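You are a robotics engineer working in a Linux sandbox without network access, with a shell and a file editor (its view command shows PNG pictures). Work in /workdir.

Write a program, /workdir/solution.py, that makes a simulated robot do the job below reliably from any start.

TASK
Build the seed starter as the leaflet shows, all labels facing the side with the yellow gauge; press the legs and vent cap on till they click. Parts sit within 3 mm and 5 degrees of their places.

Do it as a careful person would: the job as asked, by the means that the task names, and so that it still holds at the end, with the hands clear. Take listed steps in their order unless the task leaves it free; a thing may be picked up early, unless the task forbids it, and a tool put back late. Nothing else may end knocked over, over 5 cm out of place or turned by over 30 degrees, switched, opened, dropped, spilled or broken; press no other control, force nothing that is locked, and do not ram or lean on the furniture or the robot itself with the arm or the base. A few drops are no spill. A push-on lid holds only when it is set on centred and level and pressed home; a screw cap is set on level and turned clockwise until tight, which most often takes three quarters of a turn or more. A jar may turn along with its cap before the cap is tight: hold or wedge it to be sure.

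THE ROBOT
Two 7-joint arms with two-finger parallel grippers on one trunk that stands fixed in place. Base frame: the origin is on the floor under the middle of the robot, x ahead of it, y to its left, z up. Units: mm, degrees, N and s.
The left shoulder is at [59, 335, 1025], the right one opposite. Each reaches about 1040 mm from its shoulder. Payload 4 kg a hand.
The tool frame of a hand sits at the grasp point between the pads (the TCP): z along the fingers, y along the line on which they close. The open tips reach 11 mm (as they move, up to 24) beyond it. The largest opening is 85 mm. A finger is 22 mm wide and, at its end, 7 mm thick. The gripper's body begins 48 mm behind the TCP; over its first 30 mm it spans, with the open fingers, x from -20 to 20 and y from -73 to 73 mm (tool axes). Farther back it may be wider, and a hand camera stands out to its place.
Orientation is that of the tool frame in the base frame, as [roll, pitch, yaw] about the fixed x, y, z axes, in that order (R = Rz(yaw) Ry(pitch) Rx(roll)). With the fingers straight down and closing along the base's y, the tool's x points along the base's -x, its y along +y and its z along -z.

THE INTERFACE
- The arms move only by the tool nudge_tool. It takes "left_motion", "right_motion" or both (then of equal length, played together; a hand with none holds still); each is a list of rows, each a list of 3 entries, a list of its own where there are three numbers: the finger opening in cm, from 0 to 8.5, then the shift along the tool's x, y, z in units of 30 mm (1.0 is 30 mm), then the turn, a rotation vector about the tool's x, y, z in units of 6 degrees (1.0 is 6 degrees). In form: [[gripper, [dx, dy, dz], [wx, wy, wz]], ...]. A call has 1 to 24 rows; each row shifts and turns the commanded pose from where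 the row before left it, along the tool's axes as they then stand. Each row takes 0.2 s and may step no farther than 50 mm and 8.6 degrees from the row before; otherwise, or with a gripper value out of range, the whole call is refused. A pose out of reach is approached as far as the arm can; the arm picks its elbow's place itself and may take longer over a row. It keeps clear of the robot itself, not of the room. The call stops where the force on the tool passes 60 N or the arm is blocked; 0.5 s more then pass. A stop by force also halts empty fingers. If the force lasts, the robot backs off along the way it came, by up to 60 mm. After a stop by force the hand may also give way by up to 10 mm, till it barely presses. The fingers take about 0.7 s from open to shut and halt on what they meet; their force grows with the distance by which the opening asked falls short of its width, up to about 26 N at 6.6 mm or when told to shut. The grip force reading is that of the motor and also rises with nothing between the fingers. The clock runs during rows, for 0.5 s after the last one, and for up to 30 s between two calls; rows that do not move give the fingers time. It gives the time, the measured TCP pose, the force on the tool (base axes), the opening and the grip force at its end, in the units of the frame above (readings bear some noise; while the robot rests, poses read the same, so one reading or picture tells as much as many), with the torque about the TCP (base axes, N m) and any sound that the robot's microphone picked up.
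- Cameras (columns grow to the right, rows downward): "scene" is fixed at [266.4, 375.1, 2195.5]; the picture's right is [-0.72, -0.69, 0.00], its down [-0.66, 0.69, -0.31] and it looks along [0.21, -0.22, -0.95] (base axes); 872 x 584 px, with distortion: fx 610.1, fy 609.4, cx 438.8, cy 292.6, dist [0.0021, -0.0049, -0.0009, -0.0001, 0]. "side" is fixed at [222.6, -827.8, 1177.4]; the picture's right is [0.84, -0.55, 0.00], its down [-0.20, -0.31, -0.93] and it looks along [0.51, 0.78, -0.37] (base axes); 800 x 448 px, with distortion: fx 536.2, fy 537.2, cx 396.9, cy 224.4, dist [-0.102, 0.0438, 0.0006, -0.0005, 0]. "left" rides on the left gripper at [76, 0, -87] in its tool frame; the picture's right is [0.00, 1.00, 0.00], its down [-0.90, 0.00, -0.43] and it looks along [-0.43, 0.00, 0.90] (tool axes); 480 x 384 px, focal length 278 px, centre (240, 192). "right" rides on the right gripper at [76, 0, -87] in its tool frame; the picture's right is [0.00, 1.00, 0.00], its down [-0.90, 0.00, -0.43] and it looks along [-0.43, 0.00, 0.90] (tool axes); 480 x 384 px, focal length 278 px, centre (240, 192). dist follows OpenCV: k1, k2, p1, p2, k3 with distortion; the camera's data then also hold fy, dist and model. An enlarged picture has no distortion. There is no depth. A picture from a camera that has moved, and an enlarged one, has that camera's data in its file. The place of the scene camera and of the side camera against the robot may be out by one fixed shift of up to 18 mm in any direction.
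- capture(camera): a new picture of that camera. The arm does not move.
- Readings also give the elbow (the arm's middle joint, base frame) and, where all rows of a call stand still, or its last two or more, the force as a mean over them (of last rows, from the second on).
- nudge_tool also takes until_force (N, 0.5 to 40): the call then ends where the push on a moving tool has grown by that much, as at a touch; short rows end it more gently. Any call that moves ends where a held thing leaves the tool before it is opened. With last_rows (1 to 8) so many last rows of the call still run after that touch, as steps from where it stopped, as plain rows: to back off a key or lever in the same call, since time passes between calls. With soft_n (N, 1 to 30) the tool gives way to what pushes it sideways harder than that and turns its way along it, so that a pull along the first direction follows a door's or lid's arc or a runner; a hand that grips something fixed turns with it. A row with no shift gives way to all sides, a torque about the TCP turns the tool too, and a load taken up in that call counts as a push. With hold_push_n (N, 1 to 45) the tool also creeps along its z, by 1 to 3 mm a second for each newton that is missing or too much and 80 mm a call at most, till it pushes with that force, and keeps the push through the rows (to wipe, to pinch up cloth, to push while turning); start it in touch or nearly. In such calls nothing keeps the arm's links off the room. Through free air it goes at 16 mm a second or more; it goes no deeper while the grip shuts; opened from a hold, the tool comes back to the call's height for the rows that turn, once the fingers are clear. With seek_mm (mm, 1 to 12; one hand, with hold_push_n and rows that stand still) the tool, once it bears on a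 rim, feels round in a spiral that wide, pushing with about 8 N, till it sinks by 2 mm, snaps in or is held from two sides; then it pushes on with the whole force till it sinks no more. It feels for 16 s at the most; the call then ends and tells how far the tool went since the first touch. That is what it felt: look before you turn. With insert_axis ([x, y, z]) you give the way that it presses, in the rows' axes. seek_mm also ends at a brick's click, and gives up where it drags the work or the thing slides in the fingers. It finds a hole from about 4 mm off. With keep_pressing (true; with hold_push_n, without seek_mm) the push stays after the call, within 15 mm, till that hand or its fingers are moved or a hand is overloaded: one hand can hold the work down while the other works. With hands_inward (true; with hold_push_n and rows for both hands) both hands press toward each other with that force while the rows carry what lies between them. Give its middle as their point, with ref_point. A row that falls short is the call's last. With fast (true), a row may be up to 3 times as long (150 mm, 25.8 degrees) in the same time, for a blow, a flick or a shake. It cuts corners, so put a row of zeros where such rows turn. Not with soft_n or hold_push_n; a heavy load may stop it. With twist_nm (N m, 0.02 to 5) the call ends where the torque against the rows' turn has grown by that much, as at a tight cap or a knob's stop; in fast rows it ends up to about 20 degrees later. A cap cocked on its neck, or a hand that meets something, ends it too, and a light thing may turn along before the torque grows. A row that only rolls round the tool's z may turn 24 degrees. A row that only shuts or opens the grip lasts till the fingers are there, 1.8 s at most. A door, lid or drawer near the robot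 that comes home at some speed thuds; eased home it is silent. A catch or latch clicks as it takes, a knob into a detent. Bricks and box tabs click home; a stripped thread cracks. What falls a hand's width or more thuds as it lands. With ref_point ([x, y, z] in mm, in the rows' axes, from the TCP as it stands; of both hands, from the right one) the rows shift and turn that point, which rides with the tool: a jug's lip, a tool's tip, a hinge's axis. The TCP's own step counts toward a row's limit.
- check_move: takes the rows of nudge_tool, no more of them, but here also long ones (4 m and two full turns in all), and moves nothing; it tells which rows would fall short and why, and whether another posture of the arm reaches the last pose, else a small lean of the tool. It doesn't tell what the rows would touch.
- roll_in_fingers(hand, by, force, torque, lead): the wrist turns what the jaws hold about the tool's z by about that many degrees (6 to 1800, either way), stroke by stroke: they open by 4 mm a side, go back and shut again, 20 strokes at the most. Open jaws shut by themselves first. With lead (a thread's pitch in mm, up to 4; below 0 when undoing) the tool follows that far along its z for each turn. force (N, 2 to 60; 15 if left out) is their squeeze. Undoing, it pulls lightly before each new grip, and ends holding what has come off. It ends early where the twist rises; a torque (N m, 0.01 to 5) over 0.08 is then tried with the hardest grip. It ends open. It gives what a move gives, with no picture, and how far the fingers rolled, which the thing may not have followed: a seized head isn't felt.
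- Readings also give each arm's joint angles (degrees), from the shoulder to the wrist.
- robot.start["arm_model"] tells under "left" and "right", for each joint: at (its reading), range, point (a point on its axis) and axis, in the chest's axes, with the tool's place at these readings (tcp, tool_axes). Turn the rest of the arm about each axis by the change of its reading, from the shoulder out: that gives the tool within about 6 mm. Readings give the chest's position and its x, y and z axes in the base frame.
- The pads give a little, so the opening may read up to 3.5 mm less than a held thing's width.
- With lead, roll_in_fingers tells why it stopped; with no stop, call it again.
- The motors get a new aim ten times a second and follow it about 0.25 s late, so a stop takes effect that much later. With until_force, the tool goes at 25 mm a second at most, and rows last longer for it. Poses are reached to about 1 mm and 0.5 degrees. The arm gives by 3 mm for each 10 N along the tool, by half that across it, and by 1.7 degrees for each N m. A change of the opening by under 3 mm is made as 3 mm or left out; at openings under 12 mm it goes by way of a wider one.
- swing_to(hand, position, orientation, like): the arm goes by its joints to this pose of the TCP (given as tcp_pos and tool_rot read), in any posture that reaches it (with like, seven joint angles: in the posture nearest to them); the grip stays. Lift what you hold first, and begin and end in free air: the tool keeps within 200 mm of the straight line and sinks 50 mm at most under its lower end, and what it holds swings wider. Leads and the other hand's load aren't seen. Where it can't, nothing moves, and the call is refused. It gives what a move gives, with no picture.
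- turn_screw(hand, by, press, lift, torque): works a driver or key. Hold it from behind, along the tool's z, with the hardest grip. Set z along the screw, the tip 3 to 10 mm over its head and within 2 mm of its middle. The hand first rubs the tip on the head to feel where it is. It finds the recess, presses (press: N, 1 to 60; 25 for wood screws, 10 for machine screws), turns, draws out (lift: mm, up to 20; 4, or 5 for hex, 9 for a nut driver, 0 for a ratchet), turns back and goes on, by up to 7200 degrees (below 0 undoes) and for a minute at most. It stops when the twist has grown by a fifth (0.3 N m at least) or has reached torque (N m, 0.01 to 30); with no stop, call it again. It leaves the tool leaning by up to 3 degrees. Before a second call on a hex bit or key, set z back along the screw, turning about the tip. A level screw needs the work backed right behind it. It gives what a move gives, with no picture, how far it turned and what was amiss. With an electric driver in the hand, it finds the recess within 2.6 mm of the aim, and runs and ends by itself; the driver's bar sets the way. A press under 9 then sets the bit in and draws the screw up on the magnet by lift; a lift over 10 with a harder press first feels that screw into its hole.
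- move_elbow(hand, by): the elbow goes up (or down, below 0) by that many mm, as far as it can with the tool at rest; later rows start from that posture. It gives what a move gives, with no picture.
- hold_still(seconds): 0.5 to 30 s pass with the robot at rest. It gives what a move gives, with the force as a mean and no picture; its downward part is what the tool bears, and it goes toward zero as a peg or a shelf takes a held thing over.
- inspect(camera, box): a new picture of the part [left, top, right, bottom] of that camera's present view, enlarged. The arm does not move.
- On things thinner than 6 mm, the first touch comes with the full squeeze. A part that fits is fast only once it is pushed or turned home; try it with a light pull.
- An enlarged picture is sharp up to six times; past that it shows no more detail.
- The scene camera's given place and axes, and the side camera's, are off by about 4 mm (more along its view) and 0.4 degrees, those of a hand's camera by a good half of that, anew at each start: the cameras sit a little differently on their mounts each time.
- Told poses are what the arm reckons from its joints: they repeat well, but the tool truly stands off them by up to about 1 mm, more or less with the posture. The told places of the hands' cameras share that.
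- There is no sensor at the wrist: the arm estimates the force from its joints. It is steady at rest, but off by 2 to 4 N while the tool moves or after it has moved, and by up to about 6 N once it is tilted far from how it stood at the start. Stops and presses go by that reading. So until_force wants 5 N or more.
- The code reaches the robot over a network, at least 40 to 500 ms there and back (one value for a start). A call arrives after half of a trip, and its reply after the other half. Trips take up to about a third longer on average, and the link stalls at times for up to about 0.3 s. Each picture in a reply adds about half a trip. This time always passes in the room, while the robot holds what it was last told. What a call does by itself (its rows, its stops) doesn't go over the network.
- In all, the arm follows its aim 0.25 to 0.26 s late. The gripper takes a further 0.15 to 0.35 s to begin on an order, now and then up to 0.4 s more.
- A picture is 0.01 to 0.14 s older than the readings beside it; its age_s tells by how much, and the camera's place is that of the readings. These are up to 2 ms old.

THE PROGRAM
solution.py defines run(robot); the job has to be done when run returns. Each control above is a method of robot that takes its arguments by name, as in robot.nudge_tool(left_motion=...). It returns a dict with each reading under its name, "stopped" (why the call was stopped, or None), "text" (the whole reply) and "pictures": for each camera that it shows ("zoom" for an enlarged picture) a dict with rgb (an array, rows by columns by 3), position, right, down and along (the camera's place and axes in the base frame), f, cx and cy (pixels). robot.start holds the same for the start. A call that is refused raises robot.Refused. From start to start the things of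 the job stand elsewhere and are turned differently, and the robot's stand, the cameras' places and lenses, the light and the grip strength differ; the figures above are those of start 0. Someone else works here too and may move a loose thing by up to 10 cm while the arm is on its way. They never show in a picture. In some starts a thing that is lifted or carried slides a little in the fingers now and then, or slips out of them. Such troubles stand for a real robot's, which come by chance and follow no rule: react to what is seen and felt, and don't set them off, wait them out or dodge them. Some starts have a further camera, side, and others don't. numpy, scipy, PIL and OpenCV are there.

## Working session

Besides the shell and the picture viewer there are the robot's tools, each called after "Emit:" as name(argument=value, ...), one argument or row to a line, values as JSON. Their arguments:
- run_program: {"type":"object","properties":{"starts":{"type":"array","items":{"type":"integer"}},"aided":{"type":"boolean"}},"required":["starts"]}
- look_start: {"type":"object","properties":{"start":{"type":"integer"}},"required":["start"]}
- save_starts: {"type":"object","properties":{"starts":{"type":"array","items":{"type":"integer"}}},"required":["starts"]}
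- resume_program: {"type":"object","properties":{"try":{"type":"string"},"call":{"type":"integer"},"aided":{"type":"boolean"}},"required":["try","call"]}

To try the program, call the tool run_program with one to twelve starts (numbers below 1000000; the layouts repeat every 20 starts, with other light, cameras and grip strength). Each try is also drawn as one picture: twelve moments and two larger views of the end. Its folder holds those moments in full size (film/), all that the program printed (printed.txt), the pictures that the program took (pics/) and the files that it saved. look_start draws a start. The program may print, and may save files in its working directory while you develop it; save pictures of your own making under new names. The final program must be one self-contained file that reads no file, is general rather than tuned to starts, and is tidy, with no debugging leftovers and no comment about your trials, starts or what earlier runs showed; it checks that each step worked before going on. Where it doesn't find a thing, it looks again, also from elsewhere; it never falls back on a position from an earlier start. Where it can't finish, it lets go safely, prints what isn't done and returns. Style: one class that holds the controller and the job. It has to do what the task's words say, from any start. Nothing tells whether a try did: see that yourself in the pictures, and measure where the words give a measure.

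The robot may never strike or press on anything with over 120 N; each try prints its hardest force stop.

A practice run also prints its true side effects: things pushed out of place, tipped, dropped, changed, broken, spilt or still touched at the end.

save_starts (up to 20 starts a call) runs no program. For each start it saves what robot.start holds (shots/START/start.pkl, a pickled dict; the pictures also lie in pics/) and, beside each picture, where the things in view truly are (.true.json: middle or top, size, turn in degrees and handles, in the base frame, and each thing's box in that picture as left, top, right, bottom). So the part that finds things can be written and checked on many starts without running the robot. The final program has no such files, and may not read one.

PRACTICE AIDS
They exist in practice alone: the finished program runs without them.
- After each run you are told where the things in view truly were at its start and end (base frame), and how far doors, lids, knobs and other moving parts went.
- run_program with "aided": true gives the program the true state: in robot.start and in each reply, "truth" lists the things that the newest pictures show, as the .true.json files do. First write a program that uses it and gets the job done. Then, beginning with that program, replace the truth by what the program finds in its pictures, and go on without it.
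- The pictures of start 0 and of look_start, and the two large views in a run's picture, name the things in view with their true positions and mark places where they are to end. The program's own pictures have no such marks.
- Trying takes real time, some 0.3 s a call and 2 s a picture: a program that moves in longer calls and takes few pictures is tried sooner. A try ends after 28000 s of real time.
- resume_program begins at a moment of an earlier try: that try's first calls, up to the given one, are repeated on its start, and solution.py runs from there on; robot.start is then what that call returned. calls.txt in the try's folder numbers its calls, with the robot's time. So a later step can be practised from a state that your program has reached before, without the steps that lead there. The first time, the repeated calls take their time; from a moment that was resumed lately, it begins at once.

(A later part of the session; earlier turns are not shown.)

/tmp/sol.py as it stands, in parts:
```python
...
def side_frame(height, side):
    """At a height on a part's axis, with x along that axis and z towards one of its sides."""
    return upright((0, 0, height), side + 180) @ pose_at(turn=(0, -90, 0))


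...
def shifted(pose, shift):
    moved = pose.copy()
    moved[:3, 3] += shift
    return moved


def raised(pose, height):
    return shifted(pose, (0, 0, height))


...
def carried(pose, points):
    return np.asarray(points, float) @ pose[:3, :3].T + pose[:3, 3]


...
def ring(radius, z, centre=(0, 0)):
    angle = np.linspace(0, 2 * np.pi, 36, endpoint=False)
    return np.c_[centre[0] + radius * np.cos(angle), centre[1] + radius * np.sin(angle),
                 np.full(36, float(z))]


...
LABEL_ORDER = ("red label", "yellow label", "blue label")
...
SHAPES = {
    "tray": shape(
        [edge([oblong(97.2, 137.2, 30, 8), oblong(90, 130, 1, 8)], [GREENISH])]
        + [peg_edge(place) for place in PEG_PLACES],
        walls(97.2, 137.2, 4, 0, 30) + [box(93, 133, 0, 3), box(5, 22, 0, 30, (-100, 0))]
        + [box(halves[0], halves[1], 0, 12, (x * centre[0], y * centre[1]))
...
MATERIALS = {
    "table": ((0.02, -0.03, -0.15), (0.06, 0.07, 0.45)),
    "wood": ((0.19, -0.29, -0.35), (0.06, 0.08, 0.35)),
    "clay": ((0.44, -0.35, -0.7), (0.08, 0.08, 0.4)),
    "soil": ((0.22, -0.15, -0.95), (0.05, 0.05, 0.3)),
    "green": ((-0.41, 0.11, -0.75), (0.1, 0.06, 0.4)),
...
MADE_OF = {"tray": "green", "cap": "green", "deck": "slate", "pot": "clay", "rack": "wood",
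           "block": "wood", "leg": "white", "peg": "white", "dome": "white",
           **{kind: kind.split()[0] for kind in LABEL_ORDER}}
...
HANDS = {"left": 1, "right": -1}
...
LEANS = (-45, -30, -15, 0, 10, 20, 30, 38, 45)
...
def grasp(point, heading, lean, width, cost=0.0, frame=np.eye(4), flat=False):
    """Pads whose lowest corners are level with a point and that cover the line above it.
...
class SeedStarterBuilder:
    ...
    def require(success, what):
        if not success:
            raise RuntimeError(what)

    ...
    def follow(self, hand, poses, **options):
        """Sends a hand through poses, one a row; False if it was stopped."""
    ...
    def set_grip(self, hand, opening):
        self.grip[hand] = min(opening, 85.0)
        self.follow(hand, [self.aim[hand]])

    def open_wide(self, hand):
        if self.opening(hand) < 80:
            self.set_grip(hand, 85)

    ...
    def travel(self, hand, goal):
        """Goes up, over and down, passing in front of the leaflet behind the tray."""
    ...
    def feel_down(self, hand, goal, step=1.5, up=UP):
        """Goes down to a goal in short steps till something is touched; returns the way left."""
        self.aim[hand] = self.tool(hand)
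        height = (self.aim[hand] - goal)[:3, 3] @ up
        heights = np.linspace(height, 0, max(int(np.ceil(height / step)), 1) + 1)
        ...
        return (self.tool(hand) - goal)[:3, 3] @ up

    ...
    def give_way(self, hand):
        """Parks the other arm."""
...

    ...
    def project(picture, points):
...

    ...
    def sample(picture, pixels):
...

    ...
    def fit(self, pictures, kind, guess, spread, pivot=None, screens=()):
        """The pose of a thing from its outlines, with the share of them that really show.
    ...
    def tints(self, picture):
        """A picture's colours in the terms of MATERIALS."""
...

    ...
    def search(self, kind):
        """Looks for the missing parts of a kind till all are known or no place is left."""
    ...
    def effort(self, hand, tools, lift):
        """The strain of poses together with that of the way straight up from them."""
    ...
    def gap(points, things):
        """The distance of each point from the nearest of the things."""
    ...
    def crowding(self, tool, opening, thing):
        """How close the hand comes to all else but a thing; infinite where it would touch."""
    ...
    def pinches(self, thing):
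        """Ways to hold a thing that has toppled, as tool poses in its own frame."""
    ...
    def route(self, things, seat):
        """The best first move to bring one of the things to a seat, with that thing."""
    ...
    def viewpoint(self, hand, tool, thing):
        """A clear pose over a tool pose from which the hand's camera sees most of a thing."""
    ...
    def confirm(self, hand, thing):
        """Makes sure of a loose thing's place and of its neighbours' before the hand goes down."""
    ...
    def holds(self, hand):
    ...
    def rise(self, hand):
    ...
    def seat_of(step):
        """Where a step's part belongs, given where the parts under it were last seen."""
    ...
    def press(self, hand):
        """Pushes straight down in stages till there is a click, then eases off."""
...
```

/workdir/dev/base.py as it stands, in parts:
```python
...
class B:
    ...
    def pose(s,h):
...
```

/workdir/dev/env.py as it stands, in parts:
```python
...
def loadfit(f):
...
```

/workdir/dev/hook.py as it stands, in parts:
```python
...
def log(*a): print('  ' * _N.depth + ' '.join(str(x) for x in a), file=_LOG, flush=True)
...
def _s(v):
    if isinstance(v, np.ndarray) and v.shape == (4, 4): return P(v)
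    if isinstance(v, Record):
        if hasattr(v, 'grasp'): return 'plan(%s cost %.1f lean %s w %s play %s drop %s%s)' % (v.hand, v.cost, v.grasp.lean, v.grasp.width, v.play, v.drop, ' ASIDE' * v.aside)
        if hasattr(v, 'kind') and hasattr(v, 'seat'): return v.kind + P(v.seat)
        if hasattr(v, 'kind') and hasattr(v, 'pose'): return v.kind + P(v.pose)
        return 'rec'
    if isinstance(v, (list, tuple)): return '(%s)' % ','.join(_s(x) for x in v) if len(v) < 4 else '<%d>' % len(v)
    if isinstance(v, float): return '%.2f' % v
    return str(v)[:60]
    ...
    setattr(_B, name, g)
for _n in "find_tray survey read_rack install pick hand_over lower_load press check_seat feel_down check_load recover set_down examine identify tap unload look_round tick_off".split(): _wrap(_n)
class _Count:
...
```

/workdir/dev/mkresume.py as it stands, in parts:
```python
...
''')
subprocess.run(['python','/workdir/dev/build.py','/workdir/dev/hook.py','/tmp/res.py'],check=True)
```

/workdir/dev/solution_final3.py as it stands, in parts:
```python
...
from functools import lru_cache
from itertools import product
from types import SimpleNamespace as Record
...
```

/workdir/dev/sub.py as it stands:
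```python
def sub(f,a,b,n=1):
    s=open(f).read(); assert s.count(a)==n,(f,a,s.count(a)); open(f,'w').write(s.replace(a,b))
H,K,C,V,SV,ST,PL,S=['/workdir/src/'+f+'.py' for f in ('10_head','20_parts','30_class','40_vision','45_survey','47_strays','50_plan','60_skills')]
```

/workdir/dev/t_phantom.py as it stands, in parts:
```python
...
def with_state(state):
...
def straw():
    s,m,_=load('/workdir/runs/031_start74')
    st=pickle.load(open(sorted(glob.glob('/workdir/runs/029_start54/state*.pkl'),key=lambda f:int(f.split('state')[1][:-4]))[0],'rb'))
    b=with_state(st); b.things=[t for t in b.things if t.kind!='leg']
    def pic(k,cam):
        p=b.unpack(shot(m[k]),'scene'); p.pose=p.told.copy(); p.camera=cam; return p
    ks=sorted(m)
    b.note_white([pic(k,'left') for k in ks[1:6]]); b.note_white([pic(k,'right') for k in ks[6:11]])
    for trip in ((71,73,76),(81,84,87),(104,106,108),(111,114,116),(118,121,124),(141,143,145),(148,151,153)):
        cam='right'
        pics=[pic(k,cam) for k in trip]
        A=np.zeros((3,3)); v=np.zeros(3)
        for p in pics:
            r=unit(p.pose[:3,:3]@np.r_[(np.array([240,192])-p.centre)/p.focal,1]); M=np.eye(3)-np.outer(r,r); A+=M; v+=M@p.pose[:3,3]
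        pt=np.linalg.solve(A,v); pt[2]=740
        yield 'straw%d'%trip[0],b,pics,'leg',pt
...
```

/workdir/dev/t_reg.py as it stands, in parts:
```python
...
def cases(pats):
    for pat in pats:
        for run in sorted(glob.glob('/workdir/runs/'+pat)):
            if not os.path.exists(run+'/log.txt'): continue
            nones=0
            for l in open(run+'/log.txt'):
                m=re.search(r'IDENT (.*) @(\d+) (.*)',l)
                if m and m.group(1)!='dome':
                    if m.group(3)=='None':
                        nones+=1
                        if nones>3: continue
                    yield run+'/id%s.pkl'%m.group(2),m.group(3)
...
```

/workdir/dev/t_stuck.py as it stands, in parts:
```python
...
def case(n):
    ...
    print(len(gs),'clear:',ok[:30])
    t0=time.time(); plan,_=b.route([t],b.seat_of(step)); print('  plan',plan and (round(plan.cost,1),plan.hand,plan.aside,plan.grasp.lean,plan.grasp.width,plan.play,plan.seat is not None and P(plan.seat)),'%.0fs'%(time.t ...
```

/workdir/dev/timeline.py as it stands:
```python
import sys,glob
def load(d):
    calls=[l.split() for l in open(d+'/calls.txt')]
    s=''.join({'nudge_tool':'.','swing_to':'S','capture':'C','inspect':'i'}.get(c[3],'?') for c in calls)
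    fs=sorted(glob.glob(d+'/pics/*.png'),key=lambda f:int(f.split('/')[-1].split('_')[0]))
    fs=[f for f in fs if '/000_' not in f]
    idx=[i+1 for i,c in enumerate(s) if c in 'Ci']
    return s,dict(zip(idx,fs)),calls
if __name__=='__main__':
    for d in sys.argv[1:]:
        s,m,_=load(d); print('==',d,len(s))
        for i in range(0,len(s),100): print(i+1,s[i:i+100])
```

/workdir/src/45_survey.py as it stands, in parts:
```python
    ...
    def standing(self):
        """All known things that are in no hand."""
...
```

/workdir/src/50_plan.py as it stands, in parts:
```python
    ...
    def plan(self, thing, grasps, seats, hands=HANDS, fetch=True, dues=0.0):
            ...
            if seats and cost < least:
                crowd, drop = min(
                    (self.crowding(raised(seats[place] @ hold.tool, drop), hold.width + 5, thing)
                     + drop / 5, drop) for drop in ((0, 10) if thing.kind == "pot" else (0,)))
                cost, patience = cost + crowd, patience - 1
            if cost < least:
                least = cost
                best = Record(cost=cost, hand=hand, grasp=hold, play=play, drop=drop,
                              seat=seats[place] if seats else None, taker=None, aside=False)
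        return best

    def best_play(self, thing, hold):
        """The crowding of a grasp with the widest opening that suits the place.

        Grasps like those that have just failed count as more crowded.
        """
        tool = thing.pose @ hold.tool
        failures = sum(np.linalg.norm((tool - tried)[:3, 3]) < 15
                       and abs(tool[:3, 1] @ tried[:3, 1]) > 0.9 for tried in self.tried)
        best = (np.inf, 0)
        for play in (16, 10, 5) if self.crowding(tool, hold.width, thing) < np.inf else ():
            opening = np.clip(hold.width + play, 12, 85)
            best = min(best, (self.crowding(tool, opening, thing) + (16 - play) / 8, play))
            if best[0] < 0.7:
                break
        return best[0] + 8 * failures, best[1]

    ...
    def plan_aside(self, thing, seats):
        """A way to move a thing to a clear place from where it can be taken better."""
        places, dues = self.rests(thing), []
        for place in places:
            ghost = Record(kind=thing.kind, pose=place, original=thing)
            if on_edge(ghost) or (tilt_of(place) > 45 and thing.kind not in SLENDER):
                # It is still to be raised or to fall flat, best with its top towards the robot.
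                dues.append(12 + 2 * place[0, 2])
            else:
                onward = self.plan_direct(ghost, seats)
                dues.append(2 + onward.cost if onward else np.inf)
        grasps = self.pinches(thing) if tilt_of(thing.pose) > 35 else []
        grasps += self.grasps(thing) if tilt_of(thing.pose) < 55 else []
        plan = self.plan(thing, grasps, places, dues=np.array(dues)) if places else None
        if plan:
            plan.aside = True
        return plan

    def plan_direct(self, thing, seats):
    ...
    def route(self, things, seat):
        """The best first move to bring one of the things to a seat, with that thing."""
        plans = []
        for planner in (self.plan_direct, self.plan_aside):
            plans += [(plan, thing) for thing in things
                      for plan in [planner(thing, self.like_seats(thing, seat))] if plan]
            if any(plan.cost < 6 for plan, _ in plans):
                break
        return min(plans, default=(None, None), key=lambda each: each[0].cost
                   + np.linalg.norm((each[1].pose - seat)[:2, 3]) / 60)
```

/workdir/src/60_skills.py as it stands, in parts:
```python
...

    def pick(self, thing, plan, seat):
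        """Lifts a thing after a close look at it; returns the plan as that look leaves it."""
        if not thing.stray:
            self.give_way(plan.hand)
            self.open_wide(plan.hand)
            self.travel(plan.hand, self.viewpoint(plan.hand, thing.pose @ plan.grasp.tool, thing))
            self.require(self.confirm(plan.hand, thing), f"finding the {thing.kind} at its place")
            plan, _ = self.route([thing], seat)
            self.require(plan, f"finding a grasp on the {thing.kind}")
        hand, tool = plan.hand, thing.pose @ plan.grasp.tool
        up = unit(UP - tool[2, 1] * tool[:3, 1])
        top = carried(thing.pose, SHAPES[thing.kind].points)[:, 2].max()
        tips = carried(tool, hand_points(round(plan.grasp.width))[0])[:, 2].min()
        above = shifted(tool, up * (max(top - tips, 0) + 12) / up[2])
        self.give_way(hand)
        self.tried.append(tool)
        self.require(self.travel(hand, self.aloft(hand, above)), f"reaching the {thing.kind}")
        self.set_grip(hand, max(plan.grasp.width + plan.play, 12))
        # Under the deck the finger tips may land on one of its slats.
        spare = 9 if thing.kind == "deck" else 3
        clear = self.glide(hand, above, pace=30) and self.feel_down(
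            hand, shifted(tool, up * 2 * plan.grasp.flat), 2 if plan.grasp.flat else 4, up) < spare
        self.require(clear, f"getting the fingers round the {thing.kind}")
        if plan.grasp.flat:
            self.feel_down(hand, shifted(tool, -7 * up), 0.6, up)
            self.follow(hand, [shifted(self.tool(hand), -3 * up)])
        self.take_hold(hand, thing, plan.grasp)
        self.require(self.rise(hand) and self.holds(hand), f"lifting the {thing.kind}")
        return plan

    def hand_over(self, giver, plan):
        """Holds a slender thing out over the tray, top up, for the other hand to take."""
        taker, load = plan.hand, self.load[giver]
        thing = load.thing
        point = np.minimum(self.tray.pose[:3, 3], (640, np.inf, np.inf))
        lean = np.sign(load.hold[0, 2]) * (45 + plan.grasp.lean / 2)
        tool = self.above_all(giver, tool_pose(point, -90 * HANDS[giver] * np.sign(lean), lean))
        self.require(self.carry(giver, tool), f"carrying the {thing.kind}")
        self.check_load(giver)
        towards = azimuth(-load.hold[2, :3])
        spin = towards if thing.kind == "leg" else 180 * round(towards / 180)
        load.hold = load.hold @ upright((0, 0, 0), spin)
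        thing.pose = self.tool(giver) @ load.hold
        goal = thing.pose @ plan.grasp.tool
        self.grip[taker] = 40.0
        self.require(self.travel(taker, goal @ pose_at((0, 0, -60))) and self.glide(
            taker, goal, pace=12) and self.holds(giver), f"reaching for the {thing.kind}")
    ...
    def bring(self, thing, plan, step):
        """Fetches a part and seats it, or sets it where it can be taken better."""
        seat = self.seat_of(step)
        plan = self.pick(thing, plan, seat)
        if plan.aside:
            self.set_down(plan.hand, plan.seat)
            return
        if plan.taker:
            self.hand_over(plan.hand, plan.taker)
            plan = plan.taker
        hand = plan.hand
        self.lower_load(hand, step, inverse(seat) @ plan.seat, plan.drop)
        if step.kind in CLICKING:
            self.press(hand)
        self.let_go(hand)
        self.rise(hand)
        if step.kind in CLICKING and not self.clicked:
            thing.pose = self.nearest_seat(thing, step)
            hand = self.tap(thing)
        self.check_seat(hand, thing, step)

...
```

```bash
cd /workdir; python - <<'E'
import sys; sys.path.insert(0,'dev')
from sub import *
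sub(PL,'''            opening = np.clip(hold.width + play, 12, 85)
''','''            opening = np.clip(hold.width + play, 12, 85) if hold.width else 0
''')
sub(PL,'''seat=seats[place] if seats else None, taker=None, aside=False)''','''seat=seats[place] if seats else None, taker=None, move="seat")''')
sub(PL,'''            plan.aside = True
        return plan
''','''            plan.move = "aside"
        return plan

    def plan_drag(self, thing, _):
        """A way to draw a flat label under the finger tips to where it can be pinched."""
        if thing.kind not in LABEL_ORDER or abs(thing.pose[2, 0]) < 0.9:
            return None
        others = [other for other in self.standing() if other is not thing]
        points = carried(raised(thing.pose, 4), SHAPES[thing.kind].skin)
        places, dues = [], []
        for shift in np.vstack([ring(radius, 0)[::3] for radius in (12, 25, 40)]):
            ghost = Record(kind=thing.kind, pose=shifted(thing.pose, shift), original=thing)
            if self.gap(np.vstack([points + shift, points + shift / 2]), others).min() > 0:
                onward = self.plan(ghost, self.pinches(ghost), None)
                if onward:
                    places.append(ghost.pose)
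                    dues.append(onward.cost + np.linalg.norm(shift) / 60)
        face = 0 if thing.pose[2, 0] > 0 else 180
        touches = [grasp((0, y, 1.1), heading, lean, 0, abs(y) / 4 + abs(z - 40) / 30,
                         side_frame(z, face)) for z, y, heading, lean
                   in product((20, 40, 62), (0, -6, 6, -12, 12), (0, 180), LEANS)]
        plan = self.plan(thing, touches, places, dues=np.array(dues)) if places else None
        if plan:
            plan.move = "drag"
        return plan
''')
sub(PL,'''        for planner in (self.plan_direct, self.plan_aside):
''','''        for planner, fair in ((self.plan_direct, 6), (self.plan_aside, np.inf), (self.plan_drag, 0)):
''')
sub(PL,'''            if any(plan.cost < 6 for plan, _ in plans):''','''            if any(plan.cost < fair for plan, _ in plans):''')
sub(S,'''    def pick(self, thing, plan, seat):
        """Lifts a thing after a close look at it; returns the plan as that look leaves it."""
        if not thing.stray:
            self.give_way(plan.hand)
            self.open_wide(plan.hand)
            self.travel(plan.hand, self.viewpoint(plan.hand, thing.pose @ plan.grasp.tool, thing))
            self.require(self.confirm(plan.hand, thing), f"finding the {thing.kind} at its place")
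            plan, _ = self.route([thing], seat)
            self.require(plan, f"finding a grasp on the {thing.kind}")
''','''    def review(self, thing, plan, seat):
        """Takes a close look at a thing; returns the plan as that look leaves it."""
        self.give_way(plan.hand)
        self.open_wide(plan.hand)
        self.travel(plan.hand, self.viewpoint(plan.hand, thing.pose @ plan.grasp.tool, thing))
        self.require(self.confirm(plan.hand, thing), f"finding the {thing.kind} at its place")
        plan, _ = self.route([thing], seat)
        self.require(plan, f"finding a grasp on the {thing.kind}")
        return plan

    def pick(self, thing, plan):
        """Goes down round a thing, grips it and lifts it."""
''')
sub(S,'''        self.require(self.rise(hand) and self.holds(hand), f"lifting the {thing.kind}")
        return plan
''','''        self.require(self.rise(hand) and self.holds(hand), f"lifting the {thing.kind}")

    def touch(self, thing, plan):
        """Sets the finger tips on a thing."""
        hand, tool = plan.hand, thing.pose @ plan.grasp.tool
        self.give_way(hand)
        self.set_grip(hand, plan.grasp.width)
        self.require(self.travel(hand, raised(tool, 22)), f"reaching the {thing.kind}")
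        self.feel_down(hand, raised(tool, -6))

    def drag(self, thing, plan):
        """Draws a flat thing along under a light push of the finger tips."""
        self.tried.append(thing.pose @ plan.grasp.tool)
        self.touch(thing, plan)
        start, shift = raised(self.tool(plan.hand), -2.5), (plan.seat - thing.pose)[:3, 3]
        self.follow(plan.hand, [shifted(start, shift * share) for share in np.linspace(0, 1, 16)])
        self.rise(plan.hand)
        thing.pose, thing.stray = plan.seat, False
''')
sub(S,'''        hand, tool = plan.hand, thing.pose @ plan.grasp.tool
        self.give_way(hand)
        self.set_grip(hand, opening)
        self.require(self.travel(hand, raised(tool, 22)), f"reaching the {thing.kind} to press it")
        self.feel_down(hand, raised(tool, -6))
        self.press(hand)
        self.rise(hand)
        return hand
''','''        self.touch(thing, plan)
        self.press(plan.hand)
        self.rise(plan.hand)
        return plan.hand
''')
sub(S,'''        """Fetches a part and seats it, or sets it where it can be taken better."""
        seat = self.seat_of(step)
        plan = self.pick(thing, plan, seat)
        if plan.aside:
''','''        """Fetches a part and seats it, or moves it to where it can be taken better."""
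        seat = self.seat_of(step)
        if not thing.stray:
            plan = self.review(thing, plan, seat)
        if plan.move == "drag":
            self.drag(thing, plan)
            return
        self.pick(thing, plan)
        if plan.move == "aside":
''')
sub('dev/hook.py',"' ASIDE' * v.aside","' ' + v.move")
sub('dev/hook.py','install pick hand_over','install review drag pick hand_over')
sub('dev/t_stuck.py','plan.aside','plan.move')
E
cd dev; python t_stuck.py | grep -v clear
cat > t_col.py <<'E'
from t_phantom import *
import re
rows=[]
for run in sorted(glob.glob('/workdir/runs/046_*'))+sorted(glob.glob('/workdir/runs/029_*')):
    st=sorted(glob.glob(run+'/state*.pkl')); b=with_state(pickle.load(open(st[0],'rb')))
    L=open(run+'/log.txt').read().split('\n')
    for i,l in enumerate(L):
        m=re.search(r'(f\d+) (\w+ label) ([\d.]+)',l)
        if m and re.search(r'f\d+ rack',L[i-1]) and '> pick' in L[i-2]:
            d=loadfit(run+'/'+m.group(1)+'.pkl')
            sc=[b.fit([d.pic],k,d.guess,d.spread,None,d.screens)[1] for k in LABEL_ORDER]
            pts=carried(d.pose,list(__import__('itertools').product([0],(-7,0,7),(50,60,70,78))))
            t=b.sample(Record(rgb=b.tints(d.pic)),b.project(d.pic,pts)[0][None])[0]
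            shown=np.argmin([(((t-mean)/sp)**2).sum(-1) for mean,sp in MATERIALS.values()],0)
            share=np.mean(shown==list(MATERIALS).index(MADE_OF[d.kind]))
            k=LABEL_ORDER.index(d.kind); rows.append((sc[k],max(sc[:k]+sc[k+1:]),share,run[-12:],m.group(1),d.kind))
rows.sort(key=lambda r:r[2])
for r in rows[:14]: print('own %.2f other %.2f share %.2f'%r[:3],*r[3:])
rows.sort(key=lambda r:r[0]); print()
for r in rows[:10]: print('own %.2f other %.2f share %.2f'%r[:3],*r[3:])
print(len(rows),'other max',max(r[1] for r in rows if r[2]>.5),'other>own',sum(r[1]>r[0] for r in rows))
E
python t_col.py
```

```text
5 yellow label in tray frame [ -3.4 117.4  51.4] z-axis [ 0.04 -1.    0.  ] x-axis [-0.  0.  1.]
  plan (np.float64(2.1), 'left', 'seat', -15, 18, 16, False) 0s
12 red label in tray frame [-9.9 99.1 50.9] z-axis [0.99 0.09 0.06] x-axis [-0.06 -0.01  1.  ]
  plan (np.float64(7.0), 'left', 'drag', 20, 0, 16, '[745.6 218.6 791.5] z-axis [0.99 0.09 0.06] x-axis [-0.06 -0.01  1.  ]') 5s
14 yellow label in tray frame [-109.6  -58.4    2. ] z-axis [-0.16  0.99 -0.  ] x-axis [-0.  0.  1.]
  plan None 4s
15 yellow label in tray frame [-105.3  -98.8    0.9] z-axis [-0.12  0.99  0.  ] x-axis [-0.  0. -1.]
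  plan None 13s
19 red label in tray frame [-105.8   32.     1. ] z-axis [-0.27  0.96  0.  ] x-axis [-0.  0. -1.]
  plan (np.float64(8.2), 'left', 'drag', 20, 0, 16, '[569.8 101.5 740.9] z-axis [-0.27  0.96  0.  ] x-axis [-0.  0. -1.]') 13s
own 0.11 other 0.10 share 0.00 /046_start14 f202 yellow label
own 0.43 other 0.42 share 0.25 /046_start14 f210 blue label
own 0.74 other 1.00 share 0.25 /046_start14 f215 red label
own 0.68 other 0.94 share 0.33 /046_start14 f223 yellow label
own 1.00 other 0.62 share 0.50 /046_start15 f229 red label
own 0.89 other 0.85 share 0.58 /029_start59 f188 yellow label
own 1.00 other 0.66 share 0.67 /046_start16 f196 red label
own 0.57 other 0.78 share 0.67 /029_start59 f179 yellow label
own 1.00 other 0.79 share 0.75 /046_start16 f178 red label
own 1.00 other 0.51 share 0.83 /029_start40 f172 blue label
own 1.00 other 0.71 share 0.92 /046_start19 f186 red label
own 1.00 other 0.52 share 0.92 /046_start19 f200 blue label
own 0.96 other 0.74 share 0.92 s/046_start5 f160 red label
own 0.94 other 0.63 share 0.92 s/046_start8 f147 red label

own 0.11 other 0.10 share 0.00 /046_start14 f202 yellow label
own 0.43 other 0.42 share 0.25 /046_start14 f210 blue label
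own 0.57 other 0.78 share 0.67 /029_start59 f179 yellow label
own 0.68 other 0.94 share 0.33 /046_start14 f223 yellow label
own 0.74 other 1.00 share 0.25 /046_start14 f215 red label
own 0.74 other 0.79 share 1.00 /046_start19 f193 yellow label
own 0.75 other 0.64 share 1.00 /029_start58 f235 red label
own 0.80 other 0.63 share 1.00 /029_start42 f173 yellow label
own 0.82 other 0.73 share 1.00 /046_start17 f160 red label
own 0.83 other 0.52 share 1.00 s/046_start1 f150 yellow label
141 other max 0.8478260869565217 other>own 4
```

```bash
cd /workdir; python - <<'E'
import glob,re,numpy as np
rows=[]
for f in sorted(glob.glob('runs/0[234]*/log.txt')):
    L=open(f).read().split('\n')
    for i,l in enumerate(L):
        m=re.search(r'f\d+ rack ([\d.]+) .* d \[(.*?)\] \[(.*?)\]',l)
        if m and '> pick' in L[i-1]:
            d=[float(x) for x in m.group(2).split()]; r=[float(x) for x in m.group(3).split()]
            rows.append((round(np.hypot(*d[:2]),1),float(m.group(1)),d,r[2],f.split('/')[1]))
rows.sort(reverse=True); print(len(rows))
for r in rows[:22]: print(r)
print(np.percentile([r[0] for r in rows],[50,90,95]))
E
cd dev; cat > t_stuck2.py <<'E'
from t_stuck import *
import itertools
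for n in sys.argv[1:]:
    b,t,step=case(n)
    others=[o for o in b.standing() if o is not t]
    pts=carried(raised(t.pose,4),SHAPES[t.kind].skin)
    for shift in np.vstack([ring(r,0)[::3] for r in (12,25,40)]):
        gh=Record(kind=t.kind,pose=shifted(t.pose,shift),original=t)
        if b.gap(np.vstack([pts+shift,pts+shift/2]),others).min()>0:
            o=b.plan(gh,b.pinches(gh),None); print(shift.round(),o and round(o.cost,1),end='; ')
    print()
    face=0 if t.pose[2,0]>0 else 180
    for z,y,h,l in itertools.product((20,40,62),(0,-6,6,-12,12),(0,180),(0,20,38)):
        g=grasp((0,y,1.1),h,l,0,0,side_frame(z,face)); tool=t.pose@g.tool
        c=b.crowding(tool,0,t)
        if c<np.inf: print((z,y,h,l),round(c,1),[round(float(b.effort(k,tool,60)),1) for k in HANDS],end='; ')
    print()
E
python t_stuck2.py 14 15
```

```text
411
(np.float64(7.4), 0.65, [-5.6, 4.8, 0.2], 1.2, '046_start14')
(np.float64(7.3), 0.99, [-0.0, 7.3, 0.2], 0.1, '043_start2')
(np.float64(6.4), 0.99, [6.2, -1.5, 0.2], -3.1, '046_start1')
(np.float64(5.3), 0.83, [0.5, -5.3, 0.6], -0.1, '046_start5')
(np.float64(5.2), 0.79, [5.1, 1.0, 0.5], 0.1, '029_start45')
(np.float64(5.0), 1.0, [0.2, 5.0, 0.2], -0.1, '043_start3')
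(np.float64(4.6), 0.87, [-0.7, 4.5, -0.3], -0.1, '029_start48')
(np.float64(4.5), 0.6, [4.3, 1.4, 0.4], 0.2, '039_start5')
(np.float64(4.1), 0.84, [0.1, 4.1, -0.2], 0.0, '020_start2')
(np.float64(3.2), 0.84, [-3.1, 0.6, -0.2], 0.1, '020_start19')
(np.float64(3.2), 0.67, [-2.7, -1.7, -0.0], 0.1, '029_start42')
(np.float64(3.2), 0.67, [-3.2, 0.4, 0.0], -0.1, '029_start40')
(np.float64(3.1), 0.74, [-2.5, -1.8, -0.1], 0.1, '039_start2')
(np.float64(3.1), 0.57, [-3.1, 0.1, 0.1], 0.0, '039_start0')
(np.float64(3.0), 0.78, [0.2, -3.0, -0.6], 0.0, '039_start0')
(np.float64(3.0), 0.77, [0.4, 3.0, 0.3], -0.0, '020_start28')
(np.float64(2.9), 1.0, [-2.8, -0.6, 0.5], -0.4, '029_start54')
(np.float64(2.9), 0.79, [0.6, 2.8, 0.0], 0.0, '020_start6')
(np.float64(2.9), 0.7, [-1.9, -2.2, 0.1], 0.3, '029_start44')
(np.float64(2.8), 0.79, [0.4, 2.8, 0.4], 0.1, '039_start1')
(np.float64(2.7), 0.71, [-2.6, -0.7, 0.3], 1.1, '020_start19')
(np.float64(2.7), 0.52, [1.9, 1.9, -0.2], 0.1, '029_start59')
[0.6 2.1 2.7]


[-6. 10.  0.] None; [-10.   6.   0.] 7.7; [-12.   0.   0.] 6.2; [-12.  22.   0.] 5.9; [-22.  12.   0.] 4.3; [-25.   0.   0.] 4.3; [-20.  35.   0.] 4.3; [-35.  20.   0.] 3.1; [-40.   0.   0.] 2.0; [-35. -20.   0.] 3.2; 
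```

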